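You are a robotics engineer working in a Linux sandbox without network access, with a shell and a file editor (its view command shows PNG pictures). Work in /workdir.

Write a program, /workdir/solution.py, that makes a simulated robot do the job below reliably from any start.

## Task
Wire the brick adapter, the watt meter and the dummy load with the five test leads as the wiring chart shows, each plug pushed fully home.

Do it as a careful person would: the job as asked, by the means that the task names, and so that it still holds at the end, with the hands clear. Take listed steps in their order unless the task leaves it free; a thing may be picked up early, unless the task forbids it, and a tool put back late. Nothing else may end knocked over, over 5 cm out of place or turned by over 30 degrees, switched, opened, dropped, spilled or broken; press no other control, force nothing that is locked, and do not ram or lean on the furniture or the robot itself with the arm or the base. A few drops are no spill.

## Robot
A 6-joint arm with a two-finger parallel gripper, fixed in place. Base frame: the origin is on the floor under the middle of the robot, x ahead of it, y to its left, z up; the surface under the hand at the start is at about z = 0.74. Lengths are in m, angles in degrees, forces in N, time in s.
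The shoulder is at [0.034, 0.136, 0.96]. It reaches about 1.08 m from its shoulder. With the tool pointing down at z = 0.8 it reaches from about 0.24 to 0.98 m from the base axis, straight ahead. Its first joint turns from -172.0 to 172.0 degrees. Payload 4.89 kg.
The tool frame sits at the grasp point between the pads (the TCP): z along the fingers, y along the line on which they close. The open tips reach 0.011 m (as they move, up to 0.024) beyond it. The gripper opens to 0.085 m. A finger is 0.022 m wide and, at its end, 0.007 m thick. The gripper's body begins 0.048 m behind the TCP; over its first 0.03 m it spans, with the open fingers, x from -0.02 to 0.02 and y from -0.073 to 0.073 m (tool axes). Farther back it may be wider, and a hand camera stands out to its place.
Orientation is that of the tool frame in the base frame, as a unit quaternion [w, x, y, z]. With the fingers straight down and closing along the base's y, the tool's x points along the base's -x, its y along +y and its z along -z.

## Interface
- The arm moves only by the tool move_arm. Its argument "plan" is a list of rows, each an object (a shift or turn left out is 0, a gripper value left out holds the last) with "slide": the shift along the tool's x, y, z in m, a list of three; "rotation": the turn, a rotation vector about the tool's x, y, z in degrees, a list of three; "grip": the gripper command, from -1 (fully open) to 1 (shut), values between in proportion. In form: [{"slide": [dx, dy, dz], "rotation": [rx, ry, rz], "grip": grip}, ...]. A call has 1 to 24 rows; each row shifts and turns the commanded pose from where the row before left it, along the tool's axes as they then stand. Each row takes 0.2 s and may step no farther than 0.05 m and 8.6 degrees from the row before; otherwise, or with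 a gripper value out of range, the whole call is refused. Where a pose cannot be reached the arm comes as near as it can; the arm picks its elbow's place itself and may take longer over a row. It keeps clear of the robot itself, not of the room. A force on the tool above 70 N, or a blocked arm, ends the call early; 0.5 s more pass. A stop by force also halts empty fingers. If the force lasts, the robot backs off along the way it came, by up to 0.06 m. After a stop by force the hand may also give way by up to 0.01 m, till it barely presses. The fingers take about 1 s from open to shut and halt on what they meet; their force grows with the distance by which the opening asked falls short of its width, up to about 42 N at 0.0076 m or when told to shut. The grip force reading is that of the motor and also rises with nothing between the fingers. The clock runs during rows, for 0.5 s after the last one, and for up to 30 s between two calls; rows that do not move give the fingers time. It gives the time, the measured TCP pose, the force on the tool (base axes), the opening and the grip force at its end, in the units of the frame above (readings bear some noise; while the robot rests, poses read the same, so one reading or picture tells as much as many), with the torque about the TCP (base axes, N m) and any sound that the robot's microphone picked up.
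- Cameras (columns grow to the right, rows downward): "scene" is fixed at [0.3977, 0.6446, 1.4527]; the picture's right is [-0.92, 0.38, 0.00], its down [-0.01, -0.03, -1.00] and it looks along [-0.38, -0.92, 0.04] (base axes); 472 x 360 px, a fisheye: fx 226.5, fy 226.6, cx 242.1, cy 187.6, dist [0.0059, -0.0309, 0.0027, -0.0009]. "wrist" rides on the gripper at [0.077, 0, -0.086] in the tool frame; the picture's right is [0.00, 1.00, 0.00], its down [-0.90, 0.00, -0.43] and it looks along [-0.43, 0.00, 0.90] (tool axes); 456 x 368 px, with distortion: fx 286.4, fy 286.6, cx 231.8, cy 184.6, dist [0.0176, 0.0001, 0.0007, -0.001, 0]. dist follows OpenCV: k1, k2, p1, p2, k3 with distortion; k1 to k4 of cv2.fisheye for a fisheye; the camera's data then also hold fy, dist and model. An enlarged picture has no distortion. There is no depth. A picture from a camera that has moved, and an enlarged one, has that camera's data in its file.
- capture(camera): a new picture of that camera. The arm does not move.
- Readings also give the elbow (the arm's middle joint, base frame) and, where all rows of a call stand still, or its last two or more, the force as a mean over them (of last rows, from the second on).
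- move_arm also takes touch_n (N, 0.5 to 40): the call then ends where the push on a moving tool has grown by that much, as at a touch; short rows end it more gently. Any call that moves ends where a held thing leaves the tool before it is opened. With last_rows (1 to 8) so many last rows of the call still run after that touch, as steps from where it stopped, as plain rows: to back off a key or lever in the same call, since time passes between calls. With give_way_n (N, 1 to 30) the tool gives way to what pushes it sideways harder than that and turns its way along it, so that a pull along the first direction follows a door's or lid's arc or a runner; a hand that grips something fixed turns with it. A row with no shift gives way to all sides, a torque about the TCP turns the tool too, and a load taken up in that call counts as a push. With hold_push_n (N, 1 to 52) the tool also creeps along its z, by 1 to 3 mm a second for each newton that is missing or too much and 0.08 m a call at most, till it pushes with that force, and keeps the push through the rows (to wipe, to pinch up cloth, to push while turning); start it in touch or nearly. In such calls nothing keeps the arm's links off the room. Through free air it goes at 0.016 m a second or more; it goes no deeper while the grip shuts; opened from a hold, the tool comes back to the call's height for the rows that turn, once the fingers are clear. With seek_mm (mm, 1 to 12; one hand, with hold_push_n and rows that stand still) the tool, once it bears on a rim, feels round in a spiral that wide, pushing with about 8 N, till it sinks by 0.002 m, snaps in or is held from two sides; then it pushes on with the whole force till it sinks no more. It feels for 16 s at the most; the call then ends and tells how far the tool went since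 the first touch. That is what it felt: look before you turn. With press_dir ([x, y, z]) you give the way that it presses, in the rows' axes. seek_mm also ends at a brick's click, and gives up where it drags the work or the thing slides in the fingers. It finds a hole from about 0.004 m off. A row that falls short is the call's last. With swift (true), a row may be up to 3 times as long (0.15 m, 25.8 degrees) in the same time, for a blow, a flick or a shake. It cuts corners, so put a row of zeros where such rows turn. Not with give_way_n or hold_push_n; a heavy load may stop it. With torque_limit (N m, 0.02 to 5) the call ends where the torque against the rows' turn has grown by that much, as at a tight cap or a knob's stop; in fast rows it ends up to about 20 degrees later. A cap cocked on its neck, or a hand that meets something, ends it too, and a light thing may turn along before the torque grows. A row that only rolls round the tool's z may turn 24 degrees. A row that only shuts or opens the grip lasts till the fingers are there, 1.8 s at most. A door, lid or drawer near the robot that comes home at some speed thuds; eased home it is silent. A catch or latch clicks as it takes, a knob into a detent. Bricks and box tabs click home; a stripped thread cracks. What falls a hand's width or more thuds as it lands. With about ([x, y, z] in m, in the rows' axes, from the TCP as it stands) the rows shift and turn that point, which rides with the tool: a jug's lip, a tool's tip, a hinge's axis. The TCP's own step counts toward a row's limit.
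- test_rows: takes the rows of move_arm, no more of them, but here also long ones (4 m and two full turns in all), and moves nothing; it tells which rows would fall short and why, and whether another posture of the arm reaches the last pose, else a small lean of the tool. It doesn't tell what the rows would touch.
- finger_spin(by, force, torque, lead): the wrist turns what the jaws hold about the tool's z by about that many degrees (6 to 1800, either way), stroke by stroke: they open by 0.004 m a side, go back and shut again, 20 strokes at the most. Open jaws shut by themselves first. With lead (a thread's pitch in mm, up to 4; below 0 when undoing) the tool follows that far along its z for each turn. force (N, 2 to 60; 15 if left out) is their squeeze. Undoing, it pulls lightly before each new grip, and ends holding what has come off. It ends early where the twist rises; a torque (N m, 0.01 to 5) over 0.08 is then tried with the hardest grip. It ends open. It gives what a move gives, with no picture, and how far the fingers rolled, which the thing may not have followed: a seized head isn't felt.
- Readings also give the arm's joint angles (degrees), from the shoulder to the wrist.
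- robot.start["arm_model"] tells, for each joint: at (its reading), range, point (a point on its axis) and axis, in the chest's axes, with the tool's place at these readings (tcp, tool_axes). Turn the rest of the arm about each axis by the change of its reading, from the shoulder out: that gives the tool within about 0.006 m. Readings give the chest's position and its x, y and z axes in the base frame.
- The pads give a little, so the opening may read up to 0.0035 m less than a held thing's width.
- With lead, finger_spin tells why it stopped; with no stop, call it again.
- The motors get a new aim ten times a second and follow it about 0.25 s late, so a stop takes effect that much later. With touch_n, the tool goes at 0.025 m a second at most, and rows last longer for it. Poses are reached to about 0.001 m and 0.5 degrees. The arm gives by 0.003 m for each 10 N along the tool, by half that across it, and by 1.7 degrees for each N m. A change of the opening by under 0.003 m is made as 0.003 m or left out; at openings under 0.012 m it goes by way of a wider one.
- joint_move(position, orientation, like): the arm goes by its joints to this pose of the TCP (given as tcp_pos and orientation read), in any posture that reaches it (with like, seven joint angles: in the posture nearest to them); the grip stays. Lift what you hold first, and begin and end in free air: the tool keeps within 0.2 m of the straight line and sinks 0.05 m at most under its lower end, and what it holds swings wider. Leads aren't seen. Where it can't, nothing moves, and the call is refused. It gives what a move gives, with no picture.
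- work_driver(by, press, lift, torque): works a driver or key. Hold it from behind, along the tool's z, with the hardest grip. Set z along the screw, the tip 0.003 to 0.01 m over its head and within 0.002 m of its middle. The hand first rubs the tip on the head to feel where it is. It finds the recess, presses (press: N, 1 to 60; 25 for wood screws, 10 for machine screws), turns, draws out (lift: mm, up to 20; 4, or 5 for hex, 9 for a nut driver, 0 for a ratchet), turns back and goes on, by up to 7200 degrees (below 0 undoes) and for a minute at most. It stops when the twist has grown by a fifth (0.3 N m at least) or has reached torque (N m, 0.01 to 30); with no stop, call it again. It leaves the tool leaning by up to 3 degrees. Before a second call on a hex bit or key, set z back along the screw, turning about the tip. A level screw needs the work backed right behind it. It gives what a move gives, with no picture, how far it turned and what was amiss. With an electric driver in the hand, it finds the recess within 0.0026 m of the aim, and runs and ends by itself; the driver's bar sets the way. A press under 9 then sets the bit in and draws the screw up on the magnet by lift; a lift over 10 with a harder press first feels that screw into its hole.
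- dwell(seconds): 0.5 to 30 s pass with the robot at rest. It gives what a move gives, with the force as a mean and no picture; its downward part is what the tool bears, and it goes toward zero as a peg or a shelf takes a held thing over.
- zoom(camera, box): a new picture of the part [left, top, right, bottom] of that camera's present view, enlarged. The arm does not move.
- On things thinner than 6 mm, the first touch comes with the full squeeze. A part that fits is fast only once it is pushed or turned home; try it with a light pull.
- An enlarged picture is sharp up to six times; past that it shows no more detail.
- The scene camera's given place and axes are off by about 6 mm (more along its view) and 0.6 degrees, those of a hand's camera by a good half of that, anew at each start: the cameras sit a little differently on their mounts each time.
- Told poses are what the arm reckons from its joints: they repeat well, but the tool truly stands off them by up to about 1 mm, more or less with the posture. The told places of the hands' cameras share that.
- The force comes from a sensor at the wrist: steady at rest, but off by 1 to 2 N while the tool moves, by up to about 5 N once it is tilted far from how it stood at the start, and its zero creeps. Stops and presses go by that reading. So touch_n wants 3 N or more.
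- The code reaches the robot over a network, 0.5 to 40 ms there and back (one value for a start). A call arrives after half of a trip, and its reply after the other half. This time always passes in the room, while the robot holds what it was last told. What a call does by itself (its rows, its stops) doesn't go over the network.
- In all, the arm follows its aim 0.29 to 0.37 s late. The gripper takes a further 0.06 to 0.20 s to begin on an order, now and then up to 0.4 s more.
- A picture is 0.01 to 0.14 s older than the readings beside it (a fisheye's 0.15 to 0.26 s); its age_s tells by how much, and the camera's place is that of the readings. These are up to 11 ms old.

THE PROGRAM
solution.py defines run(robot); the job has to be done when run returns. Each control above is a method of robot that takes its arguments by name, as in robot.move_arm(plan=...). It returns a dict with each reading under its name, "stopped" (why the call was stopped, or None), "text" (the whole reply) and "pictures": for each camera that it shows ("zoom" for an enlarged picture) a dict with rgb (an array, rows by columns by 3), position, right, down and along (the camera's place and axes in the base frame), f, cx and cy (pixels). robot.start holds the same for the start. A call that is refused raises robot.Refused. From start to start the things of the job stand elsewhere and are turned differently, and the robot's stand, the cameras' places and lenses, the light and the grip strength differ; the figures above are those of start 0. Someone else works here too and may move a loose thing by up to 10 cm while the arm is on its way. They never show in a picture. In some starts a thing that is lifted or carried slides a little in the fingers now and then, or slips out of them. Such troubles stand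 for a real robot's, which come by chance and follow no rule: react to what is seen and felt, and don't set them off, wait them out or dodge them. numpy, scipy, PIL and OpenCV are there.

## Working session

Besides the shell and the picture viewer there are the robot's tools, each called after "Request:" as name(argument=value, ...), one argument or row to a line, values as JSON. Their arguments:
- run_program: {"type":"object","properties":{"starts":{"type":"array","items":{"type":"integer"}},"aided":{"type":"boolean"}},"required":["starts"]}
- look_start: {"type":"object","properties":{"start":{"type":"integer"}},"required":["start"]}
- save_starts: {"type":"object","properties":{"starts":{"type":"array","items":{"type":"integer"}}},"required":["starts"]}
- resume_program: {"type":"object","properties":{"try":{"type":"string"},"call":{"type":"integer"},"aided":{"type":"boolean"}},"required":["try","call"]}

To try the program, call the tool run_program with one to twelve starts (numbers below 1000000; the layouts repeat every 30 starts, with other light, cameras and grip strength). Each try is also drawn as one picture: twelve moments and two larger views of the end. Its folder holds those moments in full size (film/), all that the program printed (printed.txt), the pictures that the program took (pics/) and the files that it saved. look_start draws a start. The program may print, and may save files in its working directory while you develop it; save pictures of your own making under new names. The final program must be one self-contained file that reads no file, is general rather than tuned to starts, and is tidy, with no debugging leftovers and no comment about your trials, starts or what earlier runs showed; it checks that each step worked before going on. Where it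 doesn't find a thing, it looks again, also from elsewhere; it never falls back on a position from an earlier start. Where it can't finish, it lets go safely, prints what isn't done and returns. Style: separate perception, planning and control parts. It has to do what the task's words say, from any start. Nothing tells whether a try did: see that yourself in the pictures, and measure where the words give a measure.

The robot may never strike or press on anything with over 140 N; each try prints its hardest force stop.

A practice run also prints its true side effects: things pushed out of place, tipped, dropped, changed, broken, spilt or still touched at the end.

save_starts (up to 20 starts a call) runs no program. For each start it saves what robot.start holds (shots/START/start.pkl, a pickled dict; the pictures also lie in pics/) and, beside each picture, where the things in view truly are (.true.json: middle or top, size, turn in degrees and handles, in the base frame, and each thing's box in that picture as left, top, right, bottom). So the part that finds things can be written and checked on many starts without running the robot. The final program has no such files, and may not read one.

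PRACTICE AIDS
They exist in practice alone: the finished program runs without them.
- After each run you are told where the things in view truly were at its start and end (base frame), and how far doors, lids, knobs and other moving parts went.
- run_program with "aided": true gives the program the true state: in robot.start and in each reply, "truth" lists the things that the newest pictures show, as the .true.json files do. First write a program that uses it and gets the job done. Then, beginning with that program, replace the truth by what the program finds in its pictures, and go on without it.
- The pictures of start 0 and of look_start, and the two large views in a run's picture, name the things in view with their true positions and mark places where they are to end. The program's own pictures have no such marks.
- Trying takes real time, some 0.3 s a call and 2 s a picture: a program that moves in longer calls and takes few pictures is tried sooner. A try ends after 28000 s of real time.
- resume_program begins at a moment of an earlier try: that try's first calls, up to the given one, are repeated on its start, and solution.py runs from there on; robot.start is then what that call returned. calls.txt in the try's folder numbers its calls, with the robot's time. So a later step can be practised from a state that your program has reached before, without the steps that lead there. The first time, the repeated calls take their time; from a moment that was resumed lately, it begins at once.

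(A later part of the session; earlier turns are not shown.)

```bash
            if depth > 0.0018:
                return held, place, free
            arm.travel(mouth.shifted(0.005 * UP), step=0.003)
        raise Setback(f"the {colour} plug did not find the hole of {self.bench.label(socket)}")

    def bear(self, push, free, limit):
        """One step towards pushing straight down with a force, the arm's give allowed for."""
        wanted = self.arm.force - free - push * UP
        along = self.arm.aim.axes[:, 2]
        shift = 0.00015 * (wanted + along * (along @ wanted))
        if push:
            shift[:2] = 0.00012 * wanted[:2]
        self.arm.move(self.arm.aim.shifted(np.clip(shift, -limit, limit)), step=0.002)
        return (self.arm.force - free)[2]

    def push_home(self, free, lowest):
        """Pushes down till the plug sinks no more under a firm push, then eases off."""
        for _ in range(16):
            before = self.arm.pose.position[2]
            push = self.bear(38, free, 0.0025)
            height = self.arm.pose.position[2]
            log("  push", round((height - lowest) * 1000, 1), self.arm.force - free, self.arm.reading["text"].split("chest axes")[1].split("\n")[1:])  # DEBUG
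            if (push > 30 and before - height < 0.0006) or height < lowest:
                break
        for _ in range(6):
            if abs(self.bear(0, free, 0.004)) < 4:
                break
        log("  eased", self.arm.force - free)  # DEBUG

    def let_go(self, colour, socket):
        """Opens the fingers, backs away, and tells how far the plug stands above the panel."""
        arm = self.arm
        arm.grip(PICK_OPENING - 0.002)
        back = -arm.aim.axes[:, 2]
        arm.travel(arm.aim.shifted(0.035 * back), step=0.012)
        gap = self.inspect(colour, socket)
        arm.move(self.kinematics.drawn_in(arm.aim.shifted(0.07 * back)), step=0.02)
        return gap

    def inspect(self, colour, socket):
        place = self.bench.place(socket)
        view = self.arm.look_at(place + 0.018 * UP, 0.085)
        seen = fit_disc(view, place, self.gains)
        gap = seat_gap(view, place if seen is None else seen, colour, self.gains)
        log("GAP", colour, socket, gap, seen is not None, truth(colour, place + .013 * UP)); keep("seated", v=view, c=colour, S=place, mount=self.arm.mount, g=self.gains)  # DEBUG
        return gap

    def seat_next(self):
        colour, plug = self.choose_plug()
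        self.failures[self.spot(colour, plug)] += 1
        clutter = self.bench.leads.clutter(colour)
        plug = self.locate_plug(colour, plug)
        grasp = plan_grasp(self.bench, self.kinematics, clutter, plug)
        if grasp is None:
            self.shift(colour, plug, clutter)
            return
        held = self.take(colour, plug, grasp, 0.003)
        self.check_hold(colour)
        socket, azimuth = self.carry(colour, held, clutter)
        held, place, free = self.enter(colour, held, socket, azimuth)
        self.push_home(free, upright_pose(held, place, azimuth).position[2] - 0.004)
        self.bench.seated[socket] = colour
        self.let_go(colour, socket)

    def run(self):
        self.find_instruments()
        self.study_chart()
        setbacks = 0
        for _ in range(16):
            self.survey(setbacks)
            if not lead_order(self.bench):
                break
            try:
                self.seat_next()
                setbacks = 0
            except Setback as setback:
                log("SETBACK", setback)  # DEBUG
                setbacks += 1
                self.arm.grip(PICK_OPENING)


def run(robot):
    Job(robot).run()
EOF
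python3 build.py watch; cat > t3.py <<'EOF'
exec(open('dev.py').read())
log=print
kin=Kinematics(pickle.load(open('shots/10/start.pkl','rb')))
for s in (2,11,13,15,20,21):
    V=[View(load(f)) for f in zooms(f'006_start{s}')];g=grey_balance(V[0])
    w=read_chart([V[8],V[7]],g);print(s,read_chart.votes)
    if w: W=w
print(W)
for n,d in K('008_start10','survey')[0:4:3]:
    b=Bench(unbox(d['B']),d['z'],W);T=[View(p,d['mount']) for p in d['T']];t=time.time()
    b.leads=LeadMap(T,b.middle+[-.42,-.14,0],b.middle+[.42,.34,0],d['z']+.005,b.boxes.values(),d['g']);print(b.front,time.time()-t,lead_order(b))
    for c in COLOURS:
        cl=b.leads.clutter(c)
        for p in b.leads.plugs(c):
            t=time.time();L=lying_plug(b,p.middle,azimuth_of(p.axis));G=plan_grasp(b,kin,cl,L);Pn=plan_pinch(b,kin,cl,L)
            print(c,p.middle[:2],round(p.score,2),G and G.pose.angles,Pn and Pn.pose.angles,Pn and not G and plan_shift(b,kin,cl,c,L,Pn),round(time.time()-t,2))
        if n=='0039': plan_first_end(b,kin,cl,Plug(np.array([.006,0,.038]),unit([.64,0,.77])),c)
EOF
python3 t3.py
```

```text
2 [31]
11 []
13 [32]
15 [18]
20 [25]
21 [13]
{'red': (('watt meter', 4), ('brick adapter', 1)), 'black': (('watt meter', 3), ('brick adapter', 0)), 'orange': (('dummy load', 0), ('watt meter', 2)), 'blue': (('dummy load', 1), ('watt meter', 1)), 'green': (('dummy load', 2), ('watt meter', 0))}
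92.0252670275299 1.4327950477600098 ['red', 'black', 'green', 'blue', 'orange']
red [0.583  0.2612] 0.96 [180.      50.       0.0001] [180.      -0.       0.0001] False 0.01
red [0.955  0.2612] 0.96 [360.      50.      -0.0001] [360.      25.      -0.0001] False 0.02
first end ('watt meter', 4) 180.2750733104937 [0.7455 0.2793 0.7455] 122.02526702752992 35.18791060050522
black [0.518  0.1912] 0.94 [186.      50.       7.0001] [180.      -0.       0.0001] False 0.02
black [0.891  0.1862] 0.92 [354.      50.      -0.0001] [180.      -0.       0.0001] False 0.01
black [0.7592 0.0035] 0.72 None None None 0.07
black [0.785  0.0086] 0.69 None None None 0.07
black [0.844  0.0189] 0.64 None None None 0.07
black [0.826  0.0942] 0.54 None None None 0.07
black [0.9728 0.1189] 0.5 None None None 0.08
black [0.749  0.0782] 0.5 None None None 0.07
black [0.5825 0.1032] 0.46 None None None 0.07
first end ('watt meter', 3) 180.2750733104937 [0.7967 0.3034 0.7455] 97.0252670275299 36.05188119341124
orange [0.6949 0.344 ] 0.92 None [168.      -0.       0.0001] Pose(position=array([0.6808, 0.2914, 0.7632]), azimuth=np.float64(183.0), tilt=np.float64(-6.94280935439538e-06), lean=np.float64(5.558773196550308e-05)) 0.17
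orange [1.064  0.2978] 0.92 [354.      50.      -0.0001] [354.      45.      -0.0001] False 0.03
first end ('watt meter', 2) 170.2750733104937 [0.7989 0.2985 0.7455] 87.0252670275299 36.4423189464623
blue [0.59   0.2052] 0.95 None [180.      -0.       0.0001] Pose(position=array([0.5269, 0.301 , 0.7632]), azimuth=np.float64(160.0), tilt=np.float64(-1.0124226653177386e-06), lean=np.float64(5.725998909548262e-05)) 0.15
blue [0.962  0.2132] 0.93 [360.      50.       6.9999] [180.     -25.       0.0001] False 0.03
first end ('dummy load', 1) 30.609070278124307 [0.5257 0.3062 0.7455] 112.0252670275299 37.38731296313688
green [0.597  0.3138] 0.95 [186.      50.       0.0001] [186.       0.       0.0001] False 0.01
green [0.967  0.3601] 0.95 [366.      44.      -0.0001] [366.      25.      -0.0001] False 0.03
first end ('dummy load', 2) 150.6090702781243 [0.7214 0.3052 0.7455] 67.0252670275299 36.1338231090652
92.0252670275299 1.347649097442627 ['red', 'black', 'green', 'blue', 'orange']
red [0.9104 0.1943] 0.92 None [138.  -0.   0.] None 0.42
red [0.86   0.0828] 0.88 None None None 0.07
black [0.519  0.1912] 0.93 [186.      50.       7.0001] [180.      -0.       0.0001] False 0.02
black [0.89   0.1862] 0.76 [354.      50.      -0.0001] [180.      -0.       0.0001] False 0.01
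black [0.7592 0.0035] 0.72 None None None 0.07
black [0.7851 0.0084] 0.7 None None None 0.07
black [0.826  0.0942] 0.54 None None None 0.07
black [0.9664 0.1169] 0.52 None None None 0.07
black [0.8361 0.0174] 0.51 None None None 0.07
black [0.749  0.0782] 0.5 None None None 0.07
orange [0.695  0.3462] 0.94 [180.      38.       0.0001] [180.      -0.       0.0001] False 0.04
orange [1.0611 0.2993] 0.91 [348.      50.      -0.0001] [348.      45.      -0.0001] False 0.03
blue [0.9541 0.2011] 0.93 [348.      50.      -0.0001] [348.      25.      -0.0001] False 0.01
blue [0.583  0.2052] 0.92 None [180.      -0.       0.0001] Pose(position=array([0.5801, 0.2596, 0.7632]), azimuth=np.float64(165.0), tilt=np.float64(-1.0124226653177386e-06), lean=np.float64(5.725998910820485e-05)) 0.16
green [0.5448 0.0949] 0.94 None None None 0.07
green [0.7678 0.2064] 0.91 [84. 44. -0.] [84. -0. -0.] False 0.01
green [0.7118 0.0606] 0.62 None None None 0.07
```

```bash
cd /workdir && ls && wc -l src/* && cat src/00_head.py src/10_view.py src/11_boxes.py
```

```text
build.py
dev.py
e1.py
e2.py
ed.py
lib0.py
mont.py
pics
runs
shots
solution.py
src
start0
t1.py
t2.py
t3.py
v
   76 src/00_head.py
   80 src/10_view.py
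  171 src/11_boxes.py
  133 src/12_leads.py
  157 src/13_plugfit.py
   62 src/14_chart.py
  134 src/20_kin.py
  225 src/21_plan.py
  103 src/30_arm.py
  363 src/40_job.py
   42 src/90_debug.py
 1546 total
"""Wire the brick adapter, the watt meter and the dummy load as the wiring chart shows."""
import collections
import copy
import itertools
from dataclasses import dataclass, field

import cv2
import numpy as np
from scipy import ndimage, optimize, sparse
from scipy.sparse import csgraph
from scipy.spatial import cKDTree
from scipy.spatial.transform import Rotation

# ======================================================================================
# What is known of the things and of the hand (metres, degrees, newtons)
# ======================================================================================

UP = np.array([0.0, 0.0, 1.0])
NOMINAL_TABLE_Z = 0.74
COLOURS = ("red", "black", "orange", "blue", "green")

# A plug, along its axis from the front face of its body towards the tip of its pin.
PIN_LENGTH, BODY_LENGTH, TAIL_LENGTH, BODY_RADIUS = 0.014, 0.030, 0.040, 0.006
PLUG_PROFILE = 0.001 * np.array([(14, 0), (14, 1.0), (12, 1.85), (0, 1.85), (0, 5), (-1, 6), (-28, 6),
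                                 (-30, 4.8), (-30, 4), (-40, 2.8), (-40, 0)])
CABLE_LENGTH = 0.32

CAMERA_IN_TOOL = np.array([0.077, 0.0, -0.086])
CAMERA_PITCH = 25.5
FULL_OPENING = 0.085


@dataclass(frozen=True)
class BoxModel:
    """An instrument. Its frame lies mid-row on the panel: x along the sockets, y to the front."""
    name: str
    case: str
    discs: tuple
    labels: tuple
    half_length: float
    back: float
    height: float
    front: float = 0.032
    pitch: float = 0.035


# The case is named by the lead colour that it could be taken for.
BOX_MODELS = (
    BoxModel("watt meter", "orange", ("green", "black", "red", "black", "red"),
             ("SENSE", "OUT -", "OUT +", "IN -", "IN +"), 0.0925, 0.078, 0.048),
    BoxModel("dummy load", "blue", ("red", "black", "green"), ("LOAD +", "LOAD -", "SENSE"), 0.0625, 0.100, 0.050),
    BoxModel("brick adapter", "black", ("black", "red"), ("GND", "12 V"), 0.055, 0.078, 0.050),
)
DISC_RADIUS = 0.009


def unit(v):
    return np.asarray(v, float) / max(np.linalg.norm(v), 1e-12)


def heading(azimuth):
    return np.array([np.cos(np.radians(azimuth)), np.sin(np.radians(azimuth)), 0.0])


def azimuth_of(v):
    return float(np.degrees(np.arctan2(v[1], v[0])))


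def wrap(angle):
    return (angle + 180.0) % 360.0 - 180.0


def turn(axis, angle):
    return Rotation.from_rotvec(np.radians(angle) * np.asarray(axis, float)).as_matrix()


# ======================================================================================
# Perception
# ======================================================================================

class View:
    """An undistorted picture of the hand camera, with the mounting error taken out."""

    def __init__(self, picture, mount=np.zeros(7)):
        self.picture = picture
        self.rgb = np.asarray(picture["rgb"], np.float32)
        told = np.column_stack([picture["right"], picture["down"], picture["along"]])
        self.origin = np.asarray(picture["position"]) + told @ mount[:3]
        self.axes = told @ Rotation.from_rotvec(mount[3:6]).as_matrix()
        self.f = picture["f"] * (1.0 + mount[6])
        self.centre = np.array([picture["cx"], picture["cy"]])

    def in_frame(self, position, axes):
        """The same view, placed in another frame."""
        view = copy.copy(self)
        view.origin, view.axes = (self.origin - position) @ axes, axes.T @ self.axes
        return view

    def project(self, points):
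        local = (np.asarray(points) - self.origin) @ self.axes
        return self.centre + self.f * local[..., :2] / np.maximum(local[..., 2:], 1e-4)

    def rays(self, pixels):
        flat = (np.asarray(pixels, float) - self.centre) / self.f
        return np.concatenate([flat, np.ones_like(flat[..., :1])], -1) @ self.axes.T

    def on_plane(self, pixels, z):
        rays = self.rays(pixels)
        return self.origin + rays * (z - self.origin[2]) / np.minimum(rays[..., 2:], -1e-3)

    def shows(self, points, margin=0):
        pixels = self.project(points)
        size = np.array(self.rgb.shape[1::-1])
        return np.all((pixels >= margin) & (pixels <= size - 1 - margin), -1)

    def past_fingers(self, points, margin=0):
        """Whether points are in the picture and not behind the open fingers."""
        x, y = np.moveaxis((self.project(points) - self.centre) / self.f, -1, 0)
        return self.shows(points, margin) & ((y < 0.11) | (np.abs(x) < 0.28))

    def sample(self, image, points, outside=0.0):
        """The values of an image of this view's size at a 2-D array of points in the room."""
        pixels = np.clip(self.project(points), -1e4, 1e4).astype(np.float32)
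        return cv2.remap(image, pixels, None, cv2.INTER_LINEAR,
                         borderMode=cv2.BORDER_CONSTANT, borderValue=(outside,) * 4)


def plane_grid(low, high, z, cell):
    """Points on a level plane: rows run along y and columns along x."""
    x, y = np.meshgrid(np.arange(low[0], high[0], cell), np.arange(low[1], high[1], cell))
    return np.stack([x, y, np.full_like(x, z)], -1)


def ring_kernel(inner, outer):
    n = int(np.ceil(outer))
    r = np.hypot(*np.mgrid[-n:n + 1, -n:n + 1])
    kernel = ((r >= inner) & (r <= outer)).astype(np.float32)
    return kernel / kernel.sum()


def chroma(rgb):
    """Logarithms of red and of blue over green."""
    log = np.log(np.asarray(rgb, np.float32) + 6.0)
    return log[..., 0] - log[..., 1], log[..., 2] - log[..., 1]


def grey_balance(view):
    """Channel gains that make the commonest pale colour in the view neutral."""
    rgb = cv2.blur(view.rgb, (5, 5)).reshape(-1, 3)
    rgb = rgb[rgb.mean(1) > 0.6 * np.median(rgb)]
    u, v = chroma(rgb)
    count, u_edges, v_edges = np.histogram2d(u, v, 40, [[-0.22, 0.22], [-0.26, 0.26]])
    i, j = np.unravel_index(np.argmax(ndimage.gaussian_filter(count, 1.5)), count.shape)
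    return np.exp([-u_edges[i:i + 2].mean(), 0.0, -v_edges[j:j + 2].mean()]).astype(np.float32)


# ---- instruments and their sockets ---------------------------------------------------

@dataclass
class Box:
    model: BoxModel
    origin: np.ndarray
    yaw: float
    panel: np.ndarray = None

    def to_room(self, local):
        return self.origin + np.asarray(local) @ turn(UP, self.yaw).T

    def sockets(self):
        n = len(self.model.discs)
        return self.origin + np.outer((np.arange(n) - (n - 1) / 2) * self.model.pitch, heading(self.yaw))

    def corners(self, margin=0.0):
        m = self.model
        return self.to_room(list(itertools.product(
            (-m.half_length - margin, m.half_length + margin),
            (-m.back - margin, m.front + margin), (-m.height, 0.0))))

    def distance(self, points):
        """Signed distance from the case."""
        m = self.model
        p = (np.asarray(points) - self.origin) @ turn(UP, self.yaw)
        gap = np.stack([np.abs(p[..., 0]) - m.half_length,
                        np.maximum(p[..., 1] - m.front, -m.back - p[..., 1]), p[..., 2]], -1)
        return np.linalg.norm(np.maximum(gap, 0), axis=-1) + np.minimum(gap.max(-1), 0)


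def box_through(model, sockets):
    sockets = np.asarray(sockets)
    along = (np.arange(len(sockets)) - (len(sockets) - 1) / 2) @ sockets
    return Box(model, sockets.mean(0), azimuth_of(along))


def find_discs(view, z, gains):
    """Socket-sized dark discs on white, in the plane at z: (place, colour) pairs."""
    cell = 0.001
    height, width = view.rgb.shape[:2]
    span = view.on_plane([[0, 0], [width, 0], [0, height], [width, height]], z)
    span = np.clip(span, view.origin - 0.5, view.origin + 0.5)
    grid = plane_grid(span.min(0), span.max(0), z, cell)
    rgb = view.sample(view.rgb, grid) * gains
    pale = cv2.GaussianBlur(rgb.min(2), (0, 0), 0.8)
    inner = ring_kernel(5.0, 7.0)
    palest_inside = cv2.dilate(pale, (inner > 0).astype(np.uint8))
    darkest_around = cv2.erode(pale, (ring_kernel(11.0, 12.2) > 0).astype(np.uint8))
    score = cv2.GaussianBlur((darkest_around - palest_inside) / (darkest_around + palest_inside + 10), (0, 0), 0.7)
    u, v = chroma(cv2.filter2D(rgb, -1, inner))
    discs = []
    for i, j in np.argwhere((score > 0.1) & (score == ndimage.maximum_filter(score, 15))):
        colour = "red" if u[i, j] > 0.45 else "green" if u[i, j] + v[i, j] < -0.45 else "black"
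        discs.append((grid[i, j], colour))
    return discs


def find_boxes(view, table_z, gains):
    """The instruments in a view from above, told apart by their rows of coloured sockets."""
    discs = find_discs(view, table_z + BOX_MODELS[0].height, gains)
    found = {}
    for model in BOX_MODELS:
        places = np.array([place for place, _ in discs])
        n = len(model.discs)
        for a, b in itertools.permutations(range(len(discs)), 2):
            if abs(np.linalg.norm(places[b] - places[a]) / (model.pitch * (n - 1)) - 1) > 0.1:
                continue
            row = places[a] + np.outer(np.arange(-1, n + 1) / (n - 1), places[b] - places[a])
            miss, nearest = cKDTree(places).query(row)
            if miss[1:-1].max() > 0.003 or miss[[0, -1]].min() < 0.008:
                continue
            box = box_through(model, places[nearest[1:-1]])
            if tuple(discs[k][1] for k in nearest[1:-1]) == model.discs and has_rim(view, box, gains):
                found[model.name] = box
                discs = [disc for k, disc in enumerate(discs) if k not in nearest[1:-1]]
                break
    return found


def has_rim(view, box, gains):
    """Whether the white panel ends, at both ends of the row, where this instrument's does."""
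    half = box.model.half_length
    for side in (-1, 1):
        strip = plane_grid((half - 0.012, -0.012), (half + 0.003, 0.008), 0.0, 0.001) * [side, 1, 1]
        profile = (view.sample(view.rgb, box.to_room(strip)) * gains).min(2).mean(0)
        if profile[6:].min() >= 0.7 * profile[:5].max() or not view.past_fingers(box.to_room(strip)).all():
            return False
    return True


def fit_disc(view, guess, gains, reach=0.004, radius=DISC_RADIUS):
    """The middle of a socket's disc near a guess, in the guess's plane; part of it may be hidden."""
    angles = np.radians(np.arange(0, 360, 5))
    spokes = np.column_stack([np.cos(angles), np.sin(angles), 0 * angles])
    pale = cv2.GaussianBlur(view.rgb * gains, (0, 0), 0.8).min(2)
    centres = plane_grid(guess - reach, guess + reach, guess[2], 0.0005).reshape(-1, 1, 3)
    outside = view.sample(pale, centres + (radius + 0.001) * spokes)
    inside = view.sample(pale, centres + (radius - 0.001) * spokes)
    centre = centres[np.argmax(np.clip((outside - inside) / (outside + inside + 10), 0, 0.4).mean(1)), 0]
    radii = radius + np.linspace(-0.002, 0.002, 41)
    for _ in range(2):
        profiles = view.sample(pale, centre + radii[None, :, None] * spokes[:, None])
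        dark, light = profiles[:, :6].mean(1), profiles[:, -6:].mean(1)
        good = (light > 1.35 * dark + 4) & (light > 0.65 * np.percentile(light, 80))
        if good.sum() < 24:
            return None
        share = np.clip((profiles[good] - dark[good, None]) / (light - dark)[good, None], 0, 1)
        edge = radii[-1] - (np.clip(2.5 * share - 0.75, 0, 1).sum(1) - 0.5) * (radii[1] - radii[0])

        def misfit(x):
            return np.append(edge - radius - x[2] - spokes[good, :2] @ x[:2], 2 * x[2]) * 1000

        fit = optimize.least_squares(misfit, np.zeros(3), loss="cauchy", f_scale=0.15, x_scale=0.001)
        if np.sum(np.abs(fit.fun) < 0.4) < 24:
            return None
        centre = centre + [fit.x[0], fit.x[1], 0.0]
    fit_disc.last = (fit.x[2], np.median(np.abs(fit.fun)), good.sum())  # DEBUG
    return centre


def calibrate(sightings, boxes):
    """The camera's mounting error, the boxes' places and the table's height that best explain
    sightings of sockets, each (view, box name, socket number, pixel), and the misfit left."""
    spread = np.array([0.004] * 3 + [0.008] * 3 + [0.004])
    bare = {id(view): {**view.picture, "rgb": 0} for view, *_ in sightings}

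    def placed(x):
        return {name: Box(box.model, np.array([p[0], p[1], x[7] + box.model.height]), np.degrees(p[2]))
                for (name, box), p in zip(boxes.items(), x[8:].reshape(-1, 3))}

    def misfit(x):
        views = {key: View(picture, x[:7]) for key, picture in bare.items()}
        sockets = {name: box.sockets() for name, box in placed(x).items()}
        errors = [x[:7] / spread]
        for seen, name, number, pixel in sightings:
            view, place = views[id(seen)], sockets[name][number]
            errors.append((view.project(place) - pixel) / view.f * np.linalg.norm(place - view.origin) / 0.0005)
        return np.concatenate(errors)

    table_z = np.mean([box.origin[2] - box.model.height for box in boxes.values()])
    start = np.hstack([np.zeros(7), table_z] + [[*box.origin[:2], np.radians(box.yaw)] for box in boxes.values()])
    fit = optimize.least_squares(misfit, start, loss="soft_l1", f_scale=2.0, x_scale=0.001)
    return fit.x[:7], placed(fit.x), fit.x[7], 0.0005 * np.sqrt(np.mean(fit.fun[7:] ** 2))


def panel_image(view, box, margin=0.0):
    """The front part of a panel as seen from straight above, at a millimetre a pixel."""
    m = box.model
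    grid = plane_grid((-m.half_length - margin, -0.0401 - margin),
                      (m.half_length + margin, m.front + margin), 0.0, 0.001)
    return cv2.GaussianBlur(np.log(view.sample(view.rgb.min(2), box.to_room(grid), 60.0) + 30), (0, 0), 1.0)


def track_box(view, box):
    """Finds a box again by its panel's print, even with plugs in it: the box and the match's worth."""
    def match(yaw, margin):
        guess = Box(box.model, box.origin, yaw)
        scores = cv2.matchTemplate(panel_image(view, guess, margin), box.panel, cv2.TM_CCOEFF_NORMED)
        _, score, _, (j, i) = cv2.minMaxLoc(scores)
        return score, yaw, guess.to_room([0.001 * j - margin, 0.001 * i - margin, 0.0]).tolist()

    best = max(match(box.yaw + d, 0.012) for d in np.arange(-4, 4.1, 1.0))
    if best[0] < 0.75:
        best = max([best] + [match(box.yaw + d, 0.12) for d in range(-40, 41, 2)])
    score, yaw, origin = best
    if np.linalg.norm(origin - box.origin) < 0.0025 and abs(yaw - box.yaw) < 1.5:
        return box, score
    return Box(box.model, np.array(origin), yaw, box.panel), score
```

```bash
cd /workdir && cat src/12_leads.py src/13_plugfit.py src/14_chart.py
```

```text
# ---- leads and plugs -----------------------------------------------------------------

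LEAD_CHROMA = {"red": (1.15, -0.1), "orange": (0.68, -1.05), "blue": (-0.52, 0.58), "green": (-0.75, -0.56)}


@dataclass
class Plug:
    """A plug's pose: the middle of its body's front face, and the way that its pin points."""
    face: np.ndarray
    axis: np.ndarray

    def at(self, along):
        return self.face + np.multiply.outer(along, self.axis)

    @property
    def tip(self):
        return self.at(PIN_LENGTH)

    @property
    def middle(self):
        return self.at(-BODY_LENGTH / 2)


def likeness(rgb, colour, ground):
    """From 0 to 1, how much each pixel looks like a lead of a colour on ground of a given brightness."""
    u, v = chroma(rgb)
    if colour == "black":
        return np.clip(0.5 + 3.5 * (0.55 - rgb.max(-1) / ground), 0, 1) * np.clip(3.0 - 9 * np.hypot(u, v), 0, 1)
    a, b = LEAD_CHROMA[colour]
    along, across = (u * a + v * b) / (a * a + b * b), (v * a - u * b) / (a * a + b * b)
    hue_error = np.abs(np.arctan2(across, along)) - 0.2 * np.clip((rgb.max(-1) - 215) / 20, 0, 1)
    return np.clip(0.5 + 4.0 * (along - 0.52), 0, 1) * np.clip(3.2 - 8 * hue_error, 0, 1)


def colour_layers(view, gains, distance, colours):
    """The likeness to each colour of a view of leads at a distance, with their glints taken out."""
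    def disc(width):
        return cv2.getStructuringElement(cv2.MORPH_ELLIPSE, (2 * int(width / 2) + 1,) * 2)

    millimetre = 0.001 * view.f / distance
    rgb = cv2.GaussianBlur(view.rgb * gains, (0, 0), max(0.7, 0.3 * millimetre))
    small = cv2.resize(rgb[..., 1], None, fx=1 / millimetre, fy=1 / millimetre, interpolation=cv2.INTER_AREA)
    small = cv2.morphologyEx(cv2.medianBlur(small, 5), cv2.MORPH_CLOSE, disc(27))
    ground = cv2.resize(small, rgb.shape[1::-1]) + 1
    return {colour: cv2.morphologyEx(likeness(rgb, colour, ground), cv2.MORPH_CLOSE,
                                     disc((5.0 if colour == "black" else 2.0) * millimetre))
            for colour in colours}


class LeadMap:
    """A map of a level plane that tells, for each colour, where its lead lies."""

    CELL = 0.001

    def __init__(self, views, low, high, z, boxes, gains):
        self.grid = plane_grid(low, high, z, self.CELL)
        self.seen = np.zeros(self.grid.shape[:2], bool)
        self.mat, self.on_box = np.zeros_like(self.seen), np.zeros_like(self.seen)
        self.layers = {colour: np.zeros(self.seen.shape, np.float32) for colour in COLOURS}
        for view in views:
            self._add(view, boxes, gains)

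    def _add(self, view, boxes, gains):
        def covered(solid):
            mask = np.zeros(view.rgb.shape[:2], np.float32)
            cv2.fillConvexPoly(mask, cv2.convexHull(np.clip(view.project(solid), -9e3, 9e3).astype(np.int32)), 1.0)
            return view.sample(mask, self.grid) > 0.5

        fresh = view.past_fingers(self.grid, 2) & ~self.seen
        distance = (self.grid[0, 0, 2] - view.origin[2]) / view.rays(np.array(view.rgb.shape[1::-1]) / 2)[2]
        for colour, layer in colour_layers(view, gains, distance, COLOURS).items():
            self.layers[colour][fresh] = view.sample(layer, self.grid)[fresh]
        grey = np.hypot(*chroma(cv2.blur(view.rgb * gains, (3, 3))))
        self.mat[fresh] = view.sample(grey, self.grid)[fresh] < 0.11
        for box in boxes:
            case = fresh & covered(box.corners(0.002))
            self.on_box |= case
            self.layers[box.model.case][case & ~covered(box.corners(-0.005)[1::2])] = 0.3
        self.seen |= fresh

    def lookup(self, layer, points):
        index = (np.asarray(points)[..., 1::-1] - self.grid[0, 0, 1::-1]) / self.CELL
        flat = ndimage.map_coordinates(np.asarray(layer, np.float32), index.reshape(-1, 2).T, order=1)
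        return flat.reshape(index.shape[:-1])

    def plugs(self, colour):
        """The plug-shaped patches of a colour, best first."""
        layer = self.layers[colour]
        thick = cv2.GaussianBlur(layer, (0, 0), 4.0)
        found = []
        for i, j in np.argwhere((thick > 0.55) & (thick == ndimage.maximum_filter(thick, 13))):
            found.append(self._match_plug(layer, self.grid[i, j]))
        plugs = []
        for score, plug in sorted(found, key=lambda item: -item[0]):
            if score > 0.45 and all(np.linalg.norm(plug.middle - other.middle) > 0.02 for other in plugs):
                plugs.append(plug)
                plug.score = score  # DEBUG
        return plugs

    def _match_plug(self, layer, near):
        x, y = np.meshgrid(np.arange(-40, 41), np.abs(np.arange(-11, 12)))
        body = (np.abs(x) <= 14) & (y <= 5)
        tail = (x < -15) & (y <= np.where(x > -24, 3, 2))
        around = ((y >= 8) & (np.abs(x) < 24)) | ((x > 16) & (x < 24) & (y >= 3)) | ((x > 33) & (y <= 4))
        kernel = (0.75 * body / body.sum() + 0.25 * tail / tail.sum() - 0.9 * around / around.sum())
        window = plane_grid((-0.054, -0.016), (0.0545, 0.0165), 0.0, self.CELL)
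        best = (-1.0, None)
        for azimuth in range(0, 360, 6):
            points = near + window @ turn(UP, azimuth).T
            index = ((points[..., :2] - self.grid[0, 0, :2]) / self.CELL).astype(np.float32)
            patch = cv2.remap(layer, index, None, cv2.INTER_LINEAR)
            _, score, _, (j, i) = cv2.minMaxLoc(cv2.matchTemplate(patch, kernel.astype(np.float32), cv2.TM_CCORR))
            if score > best[0]:
                best = (score, Plug(points[i + 11, j + 40 + 15], heading(azimuth)))
        return best

    def clutter(self, colour):
        """For each cell, the distance to the nearest lead of another colour."""
        others = np.max([layer for name, layer in self.layers.items() if name != colour], 0) > 0.5
        others = ndimage.binary_opening(others & ~self.on_box, np.ones((3, 3)))
        return cv2.distanceTransform((~others).astype(np.uint8), cv2.DIST_L2, 5) * self.CELL

    def mat_depth(self):
        """For each cell, how far inside the work mat it lies."""
        labels, _ = ndimage.label(ndimage.binary_opening(self.mat, np.ones((5, 5))))
        areas = np.bincount(labels.ravel())
        inside = np.zeros(labels.shape, np.uint8)
        cells = np.argwhere((labels > 0) & (areas[labels] > 4000))
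        if len(cells):
            cv2.fillConvexPoly(inside, cv2.convexHull(cells[:, ::-1].astype(np.int32)), 1)
        return cv2.distanceTransform(np.pad(inside, 1), cv2.DIST_L2, 5)[1:-1, 1:-1] * self.CELL


def plug_outline(plug, eye):
    """Points on a plug's outline as it shows from a place, and its outward normals there."""
    ahead = (eye - plug.face) @ plug.axis
    toward = unit(eye - plug.at(ahead))
    away = (eye - plug.face) @ toward
    steps = np.diff(PLUG_PROFILE, axis=0)
    lengths = np.linalg.norm(steps, axis=1)
    normals = steps[:, ::-1] * [1, -1] / lengths[:, None]
    samples = []
    for k, (corner, normal) in enumerate(zip(PLUG_PROFILE, normals)):
        if normal[1] > 0.1:
            count = max(1, round(lengths[k] / 0.001))
            s, r = (corner + np.outer((np.arange(count) + 0.5) / count, steps[k])).T
            cosine = (r - normal[0] * (ahead - s) / normal[1]) / away
            samples.append(np.column_stack([s, r, cosine, np.tile(normal, (count, 1))])[np.abs(cosine) < 1])
        before = normals[k - 1]
        if k and before[0] * normal[1] > before[1] * normal[0]:
            count = int(8 + 2500 * corner[1])
            cosine = np.cos((np.arange(count) + 0.5) * np.pi / count)
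            sight = np.column_stack([np.full(count, ahead - corner[0]), away * cosine - corner[1]])
            grazing = np.outer(np.abs(sight @ normal), before) + np.outer(np.abs(sight @ before), normal)
            rim = np.column_stack([np.tile(corner, (count, 1)), cosine, grazing])
            samples.append(rim[(sight @ normal) * (sight @ before) < 0])
    s, r, cosine, axial, radial = np.tile(np.vstack(samples), (2, 1)).T
    sine = np.sqrt(1 - cosine ** 2) * np.repeat([1, -1], len(s) // 2)
    spokes = np.outer(cosine, toward) + np.outer(sine, np.cross(plug.axis, toward))
    points = plug.at(s) + r[:, None] * spokes
    outward = (np.outer(axial, plug.axis) + radial[:, None] * spokes) / np.hypot(axial, radial)[:, None]
    rays = (eye - points) / np.linalg.norm(eye - plug.face)
    path = points - plug.face + np.multiply.outer(np.arange(0.001, 0.02, 0.0005), rays)
    along = path @ plug.axis
    solid = np.interp(-along, -PLUG_PROFILE[:, 0], PLUG_PROFILE[:, 1])
    visible = np.all(np.linalg.norm(path - along[..., None] * plug.axis, axis=-1) > solid - 5e-5, 0)
    return points[visible], outward[visible]


def displaced(plug, change):
    """A plug shifted by change[:3] and swung about its front face by change[3:6], taken at 0.02 m."""
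    return Plug(plug.face + change[:3], unit(plug.axis + change[3:6] / 0.02))


def edge_distance(view, colour, gains, near):
    """For each pixel, the signed distance in pixels from the patches of a lead's colour."""
    mask = colour_layers(view, gains, np.linalg.norm(near - view.origin), [colour])[colour] > 0.5
    inside = cv2.distanceTransform(mask.astype(np.uint8), cv2.DIST_L2, 5)
    outside = cv2.distanceTransform((~mask).astype(np.uint8), cv2.DIST_L2, 5)
    return cv2.GaussianBlur(np.clip(np.where(mask, 0.5 - inside, outside - 0.5), -99, 99), (0, 0), 1.0)


def fit_plug(views, colour, guess, sight, gains):
    """The pose of a plug, seen before along a line of sight, from its coloured patch in views
    from two places; and the share of its outline that fits."""
    fields = [edge_distance(view, colour, gains, guess.middle) * np.linalg.norm(guess.middle - view.origin) / view.f
              for view in views]

    def coloured_outlines(plug):
        outlines = [plug_outline(plug, view.origin)[0] for view in views]
        return [points[(points - plug.face) @ plug.axis < 1e-4] for points in outlines]

    def misfit(change, plug, outlines):
        errors = []
        for view, distance, points in zip(views, fields, outlines):
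            swing = np.cross(plug.axis, change[3:6]) / 0.02
            pixels = view.project(points + change[:3] + np.cross(swing, points - plug.face))
            errors.append(ndimage.map_coordinates(distance, pixels.T[::-1], order=1, cval=0.005))
        return 1000 * np.concatenate(errors + [0.1 * change])

    level, starts = unit(guess.axis * [1, 1, 0]), []
    shifts = np.array([rise * sight / sight[2] + along * level + across * np.cross(UP, level)
                       for rise in np.arange(-0.004, 0.06, 0.002) for along in np.arange(-0.009, 0.01, 0.003)
                       for across in (-0.002, 0, 0.002)])
    for pitch, yaw in itertools.product(range(-100, 41, 10), (-8, 0, 8)):
        axis = turn(UP, yaw) @ turn(unit(np.cross(level, sight)), pitch) @ level
        plug = Plug(guess.middle + axis * BODY_LENGTH / 2, axis)
        cost = sum(np.minimum(np.abs(view.sample(distance.astype(np.float32), points + shifts[:, None], 1.0)),
                              0.003).mean(1) for view, distance, points in zip(views, fields, coloured_outlines(plug)))
        starts.append((cost.min(), Plug(plug.face + shifts[cost.argmin()], axis)))
    fits = []
    for _, plug in sorted(starts, key=lambda start: start[0])[:3]:
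        for scale in (1.0, 0.5, 0.25):
            fit = optimize.least_squares(misfit, np.zeros(6), args=(plug, coloured_outlines(plug)),
                                         loss="cauchy", f_scale=scale, x_scale=0.001, max_nfev=15)
            plug = displaced(plug, fit.x)
        fits.append((plug, float(np.mean(np.abs(fit.fun) < 0.5)), fit.cost / len(fit.fun)))
    return min(fits, key=lambda item: item[2])[:2]


class EdgeImage:
    """A view's colour gradients, to be read across an outline."""

    def __init__(self, view, distance, blur):
        self.view = view
        sigma = max(1.0, blur * view.f / distance)
        smooth = cv2.GaussianBlur(view.rgb, (0, 0), sigma)
        self.gradients = [sigma * gradient for gradient in np.gradient(smooth, axis=(1, 0))]

    def strength(self, points, normals, shifts):
        """The edge strength at points of an outline, for each of several shifts of them."""
        across = self.view.project(points + 1e-4 * normals) - self.view.project(points)
        across /= np.linalg.norm(across, axis=1, keepdims=True)
        dx, dy = (self.view.sample(gradient, points + shifts) for gradient in self.gradients)
        return np.linalg.norm(dx * across[:, :1] + dy * across[:, 1:], axis=-1)


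def held_outline(plug, eye):
    """The part of a held plug's outline that does not lie against the pads, in the tool frame."""
    points, normals = plug_outline(plug, eye)
    corner = np.array([0.011, 0.0, 0.0245]) - eye
    clear = ((points - eye) @ [corner[2], 0, -corner[0]] > 0) | (np.abs(points[:, 1] - plug.face[1]) < 0.0042)
    return points[clear], normals[clear]


def fit_held_plug(views, guess):
    """The pose of the plug between the fingers, from its edges in views placed in the tool frame;
    and the share of its outline that was found."""
    eye = views[0].origin
    distance = np.linalg.norm(guess.face - eye)
    coarse, fine = EdgeImage(views[0], distance, 0.0002), [EdgeImage(view, distance, 0.0001) for view in views]
    depth = unit((guess.face - eye) * [1, 0, 1])
    slides = np.arange(-0.012, 0.0121, 0.0003)[:, None, None] * np.cross([0, 1, 0], depth)
    starts = []
    for pitch in range(-32, 33, 4):
        plug = Plug(guess.face, turn([0, 1, 0], pitch) @ guess.axis)
        points, normals = held_outline(plug, eye)
        weight = 0.4 + np.abs(normals @ plug.axis)
        shifts = np.vstack([slides + back * depth + [0, side, 0] for back in np.arange(-0.009, 0.01, 0.0015)
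                            for side in (-0.0008, -0.0004, 0, 0.0004, 0.0008)])
        worth = np.tanh(coarse.strength(points, normals, shifts) / 12) @ weight / weight.sum()
        starts.append((worth.max(), Plug(plug.face + shifts[worth.argmax(), 0], plug.axis)))
    fits = [snap_to_edges(fine, plug) for _, plug in sorted(starts, key=lambda start: -start[0])[:6]]
    return max(fits + [snap_to_edges(fine, guess)], key=lambda fit: fit[1])


def snap_to_edges(images, plug):
    offsets = np.linspace(-0.001, 0.001, 81)
    swell = 0.0
    for reach in (0.0005, 0.0004, 0.0003, 0.0002, 0.00015, 0.00012, 0.00012):
        points, normals = held_outline(plug, images[0].view.origin)
        lever = np.cross(np.cross(points - plug.face, normals), plug.axis) / 0.02
        slopes = np.column_stack([normals, lever, np.ones(len(points))])
        found, weights = [], []
        for image in images:
            strength = image.strength(points, normals, offsets[:, None, None] * normals)
            strength = ndimage.gaussian_filter1d(strength, 1.5, axis=0)
            peaks = (strength == ndimage.maximum_filter1d(strength, 9, axis=0)) * np.tanh(strength / 10) ** 2
            worth = peaks * np.exp(-0.5 * ((offsets[:, None] - swell) / reach) ** 2)
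            found.append(offsets[worth.argmax(0)])
            weights.append(worth.max(0) * image.view.shows(points, 6))
        shown = sum(image.view.shows(points, 6).sum() for image in images)
        found, weights, slopes = np.concatenate(found), np.concatenate(weights), np.tile(slopes, (len(images), 1))
        damping = np.diag([0.003] * 3 + [0.01] * 3 + [3.0])
        change = np.linalg.solve(slopes.T @ (slopes * weights[:, None]) + damping, slopes.T @ (weights * found))
        plug, swell = displaced(plug, change), change[6]
    snap_to_edges.last = (points, normals, found, weights, swell)  # DEBUG
    return plug, weights.sum() / max(shown, 1)


def seat_gap(view, socket, colour, gains):
    """How far the body of a plug standing in a socket is above the panel; None if none stands there."""
    distance = np.linalg.norm(socket - view.origin)
    plug = Plug(socket, -UP)
    layer = colour_layers(view, gains, distance, [colour])[colour]
    if view.sample(layer, plug.at(np.linspace(-0.028, -0.016, 13))[None]).mean() < 0.4:
        return None
    points, normals = plug_outline(plug, view.origin)
    height = points[:, 2] - socket[2]
    wanted = (height > -1e-4) & (np.abs(normals[:, 2]) > 0.4)
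    gaps = np.arange(-0.0015, PIN_LENGTH, 0.0001)
    strength = EdgeImage(view, distance, 0.00025).strength(points[wanted], normals[wanted], gaps[:, None, None] * UP)
    return float(gaps[np.tanh(strength / 12).mean(1).argmax()])


# ---- the wiring chart ----------------------------------------------------------------

def read_chart(views, gains):
    """The wiring, as {colour: [(box name, socket number), ...]}, from views of the chart taken
    from one place in front of it; None if it cannot be read.

    Just short of the terminals all ten wire ends run side by side. Their colours, grouped by
    instrument, tell which lead goes into which socket."""
    first, distance = views[0], 0.5
    grid = first.origin + plane_grid((-0.4, -0.32), (0.4, 0.12), distance, 0.001) @ first.axes.T
    labels, pale = np.zeros(grid.shape[:2], int), np.zeros(grid.shape[:2])
    for view in views:
        fresh = view.past_fingers(grid, 2) & (pale == 0)
        layers = [view.sample(layer, grid) for layer in colour_layers(view, gains, distance, COLOURS).values()]
        labels[fresh] = np.argmax([np.full(pale.shape, 0.45)] + layers, 0)[fresh]
        pale[fresh] = view.sample(cv2.blur(view.rgb * gains, (3, 3)).min(2), grid)[fresh] + 1
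    upright = [ndimage.binary_opening(labels == k + 1, np.ones((13, 2))) for k in range(len(COLOURS))]
    votes = collections.Counter()
    for row, brightness in enumerate(np.pad(pale, ((0, 0), (0, 8)))):
        wires = []
        for colour, mask in zip(COLOURS, upright):
            for left, right in np.flatnonzero(np.diff(mask[row], prepend=False, append=False)).reshape(-1, 2):
                paper = sorted([brightness[left - 6], brightness[right + 5]])
                if right - left < 12 and paper[0] > max(0.85 * paper[1], 1.4 * brightness[left:right].min()):
                    wires.append(((left + right) / 2, colour))
        wiring = wiring_from(sorted(wires))
        if wiring:
            votes[wiring] += 1
    read_chart.votes = list(votes.values())  # DEBUG
    if not votes or max(votes.values()) < 6:
        return None
    return dict(votes.most_common(1)[0][0])


def wiring_from(wires):
    """The wiring that a row of (place, colour) wire ends stands for, if it is a whole one."""
    if sorted(colour for _, colour in wires) != sorted(2 * COLOURS):
        return None
    gaps = np.diff([place for place, _ in wires])
    groups = np.split(np.array([colour for _, colour in wires]), np.flatnonzero(gaps > 1.6 * np.median(gaps)) + 1)
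    by_count = {len(model.discs): model.name for model in BOX_MODELS}
    if sorted(map(len, groups)) != sorted(by_count):
        return None
    return tuple((colour, tuple((by_count[len(group)], int(k)) for group in groups
                                for k in np.flatnonzero(group == colour))) for colour in COLOURS)
```

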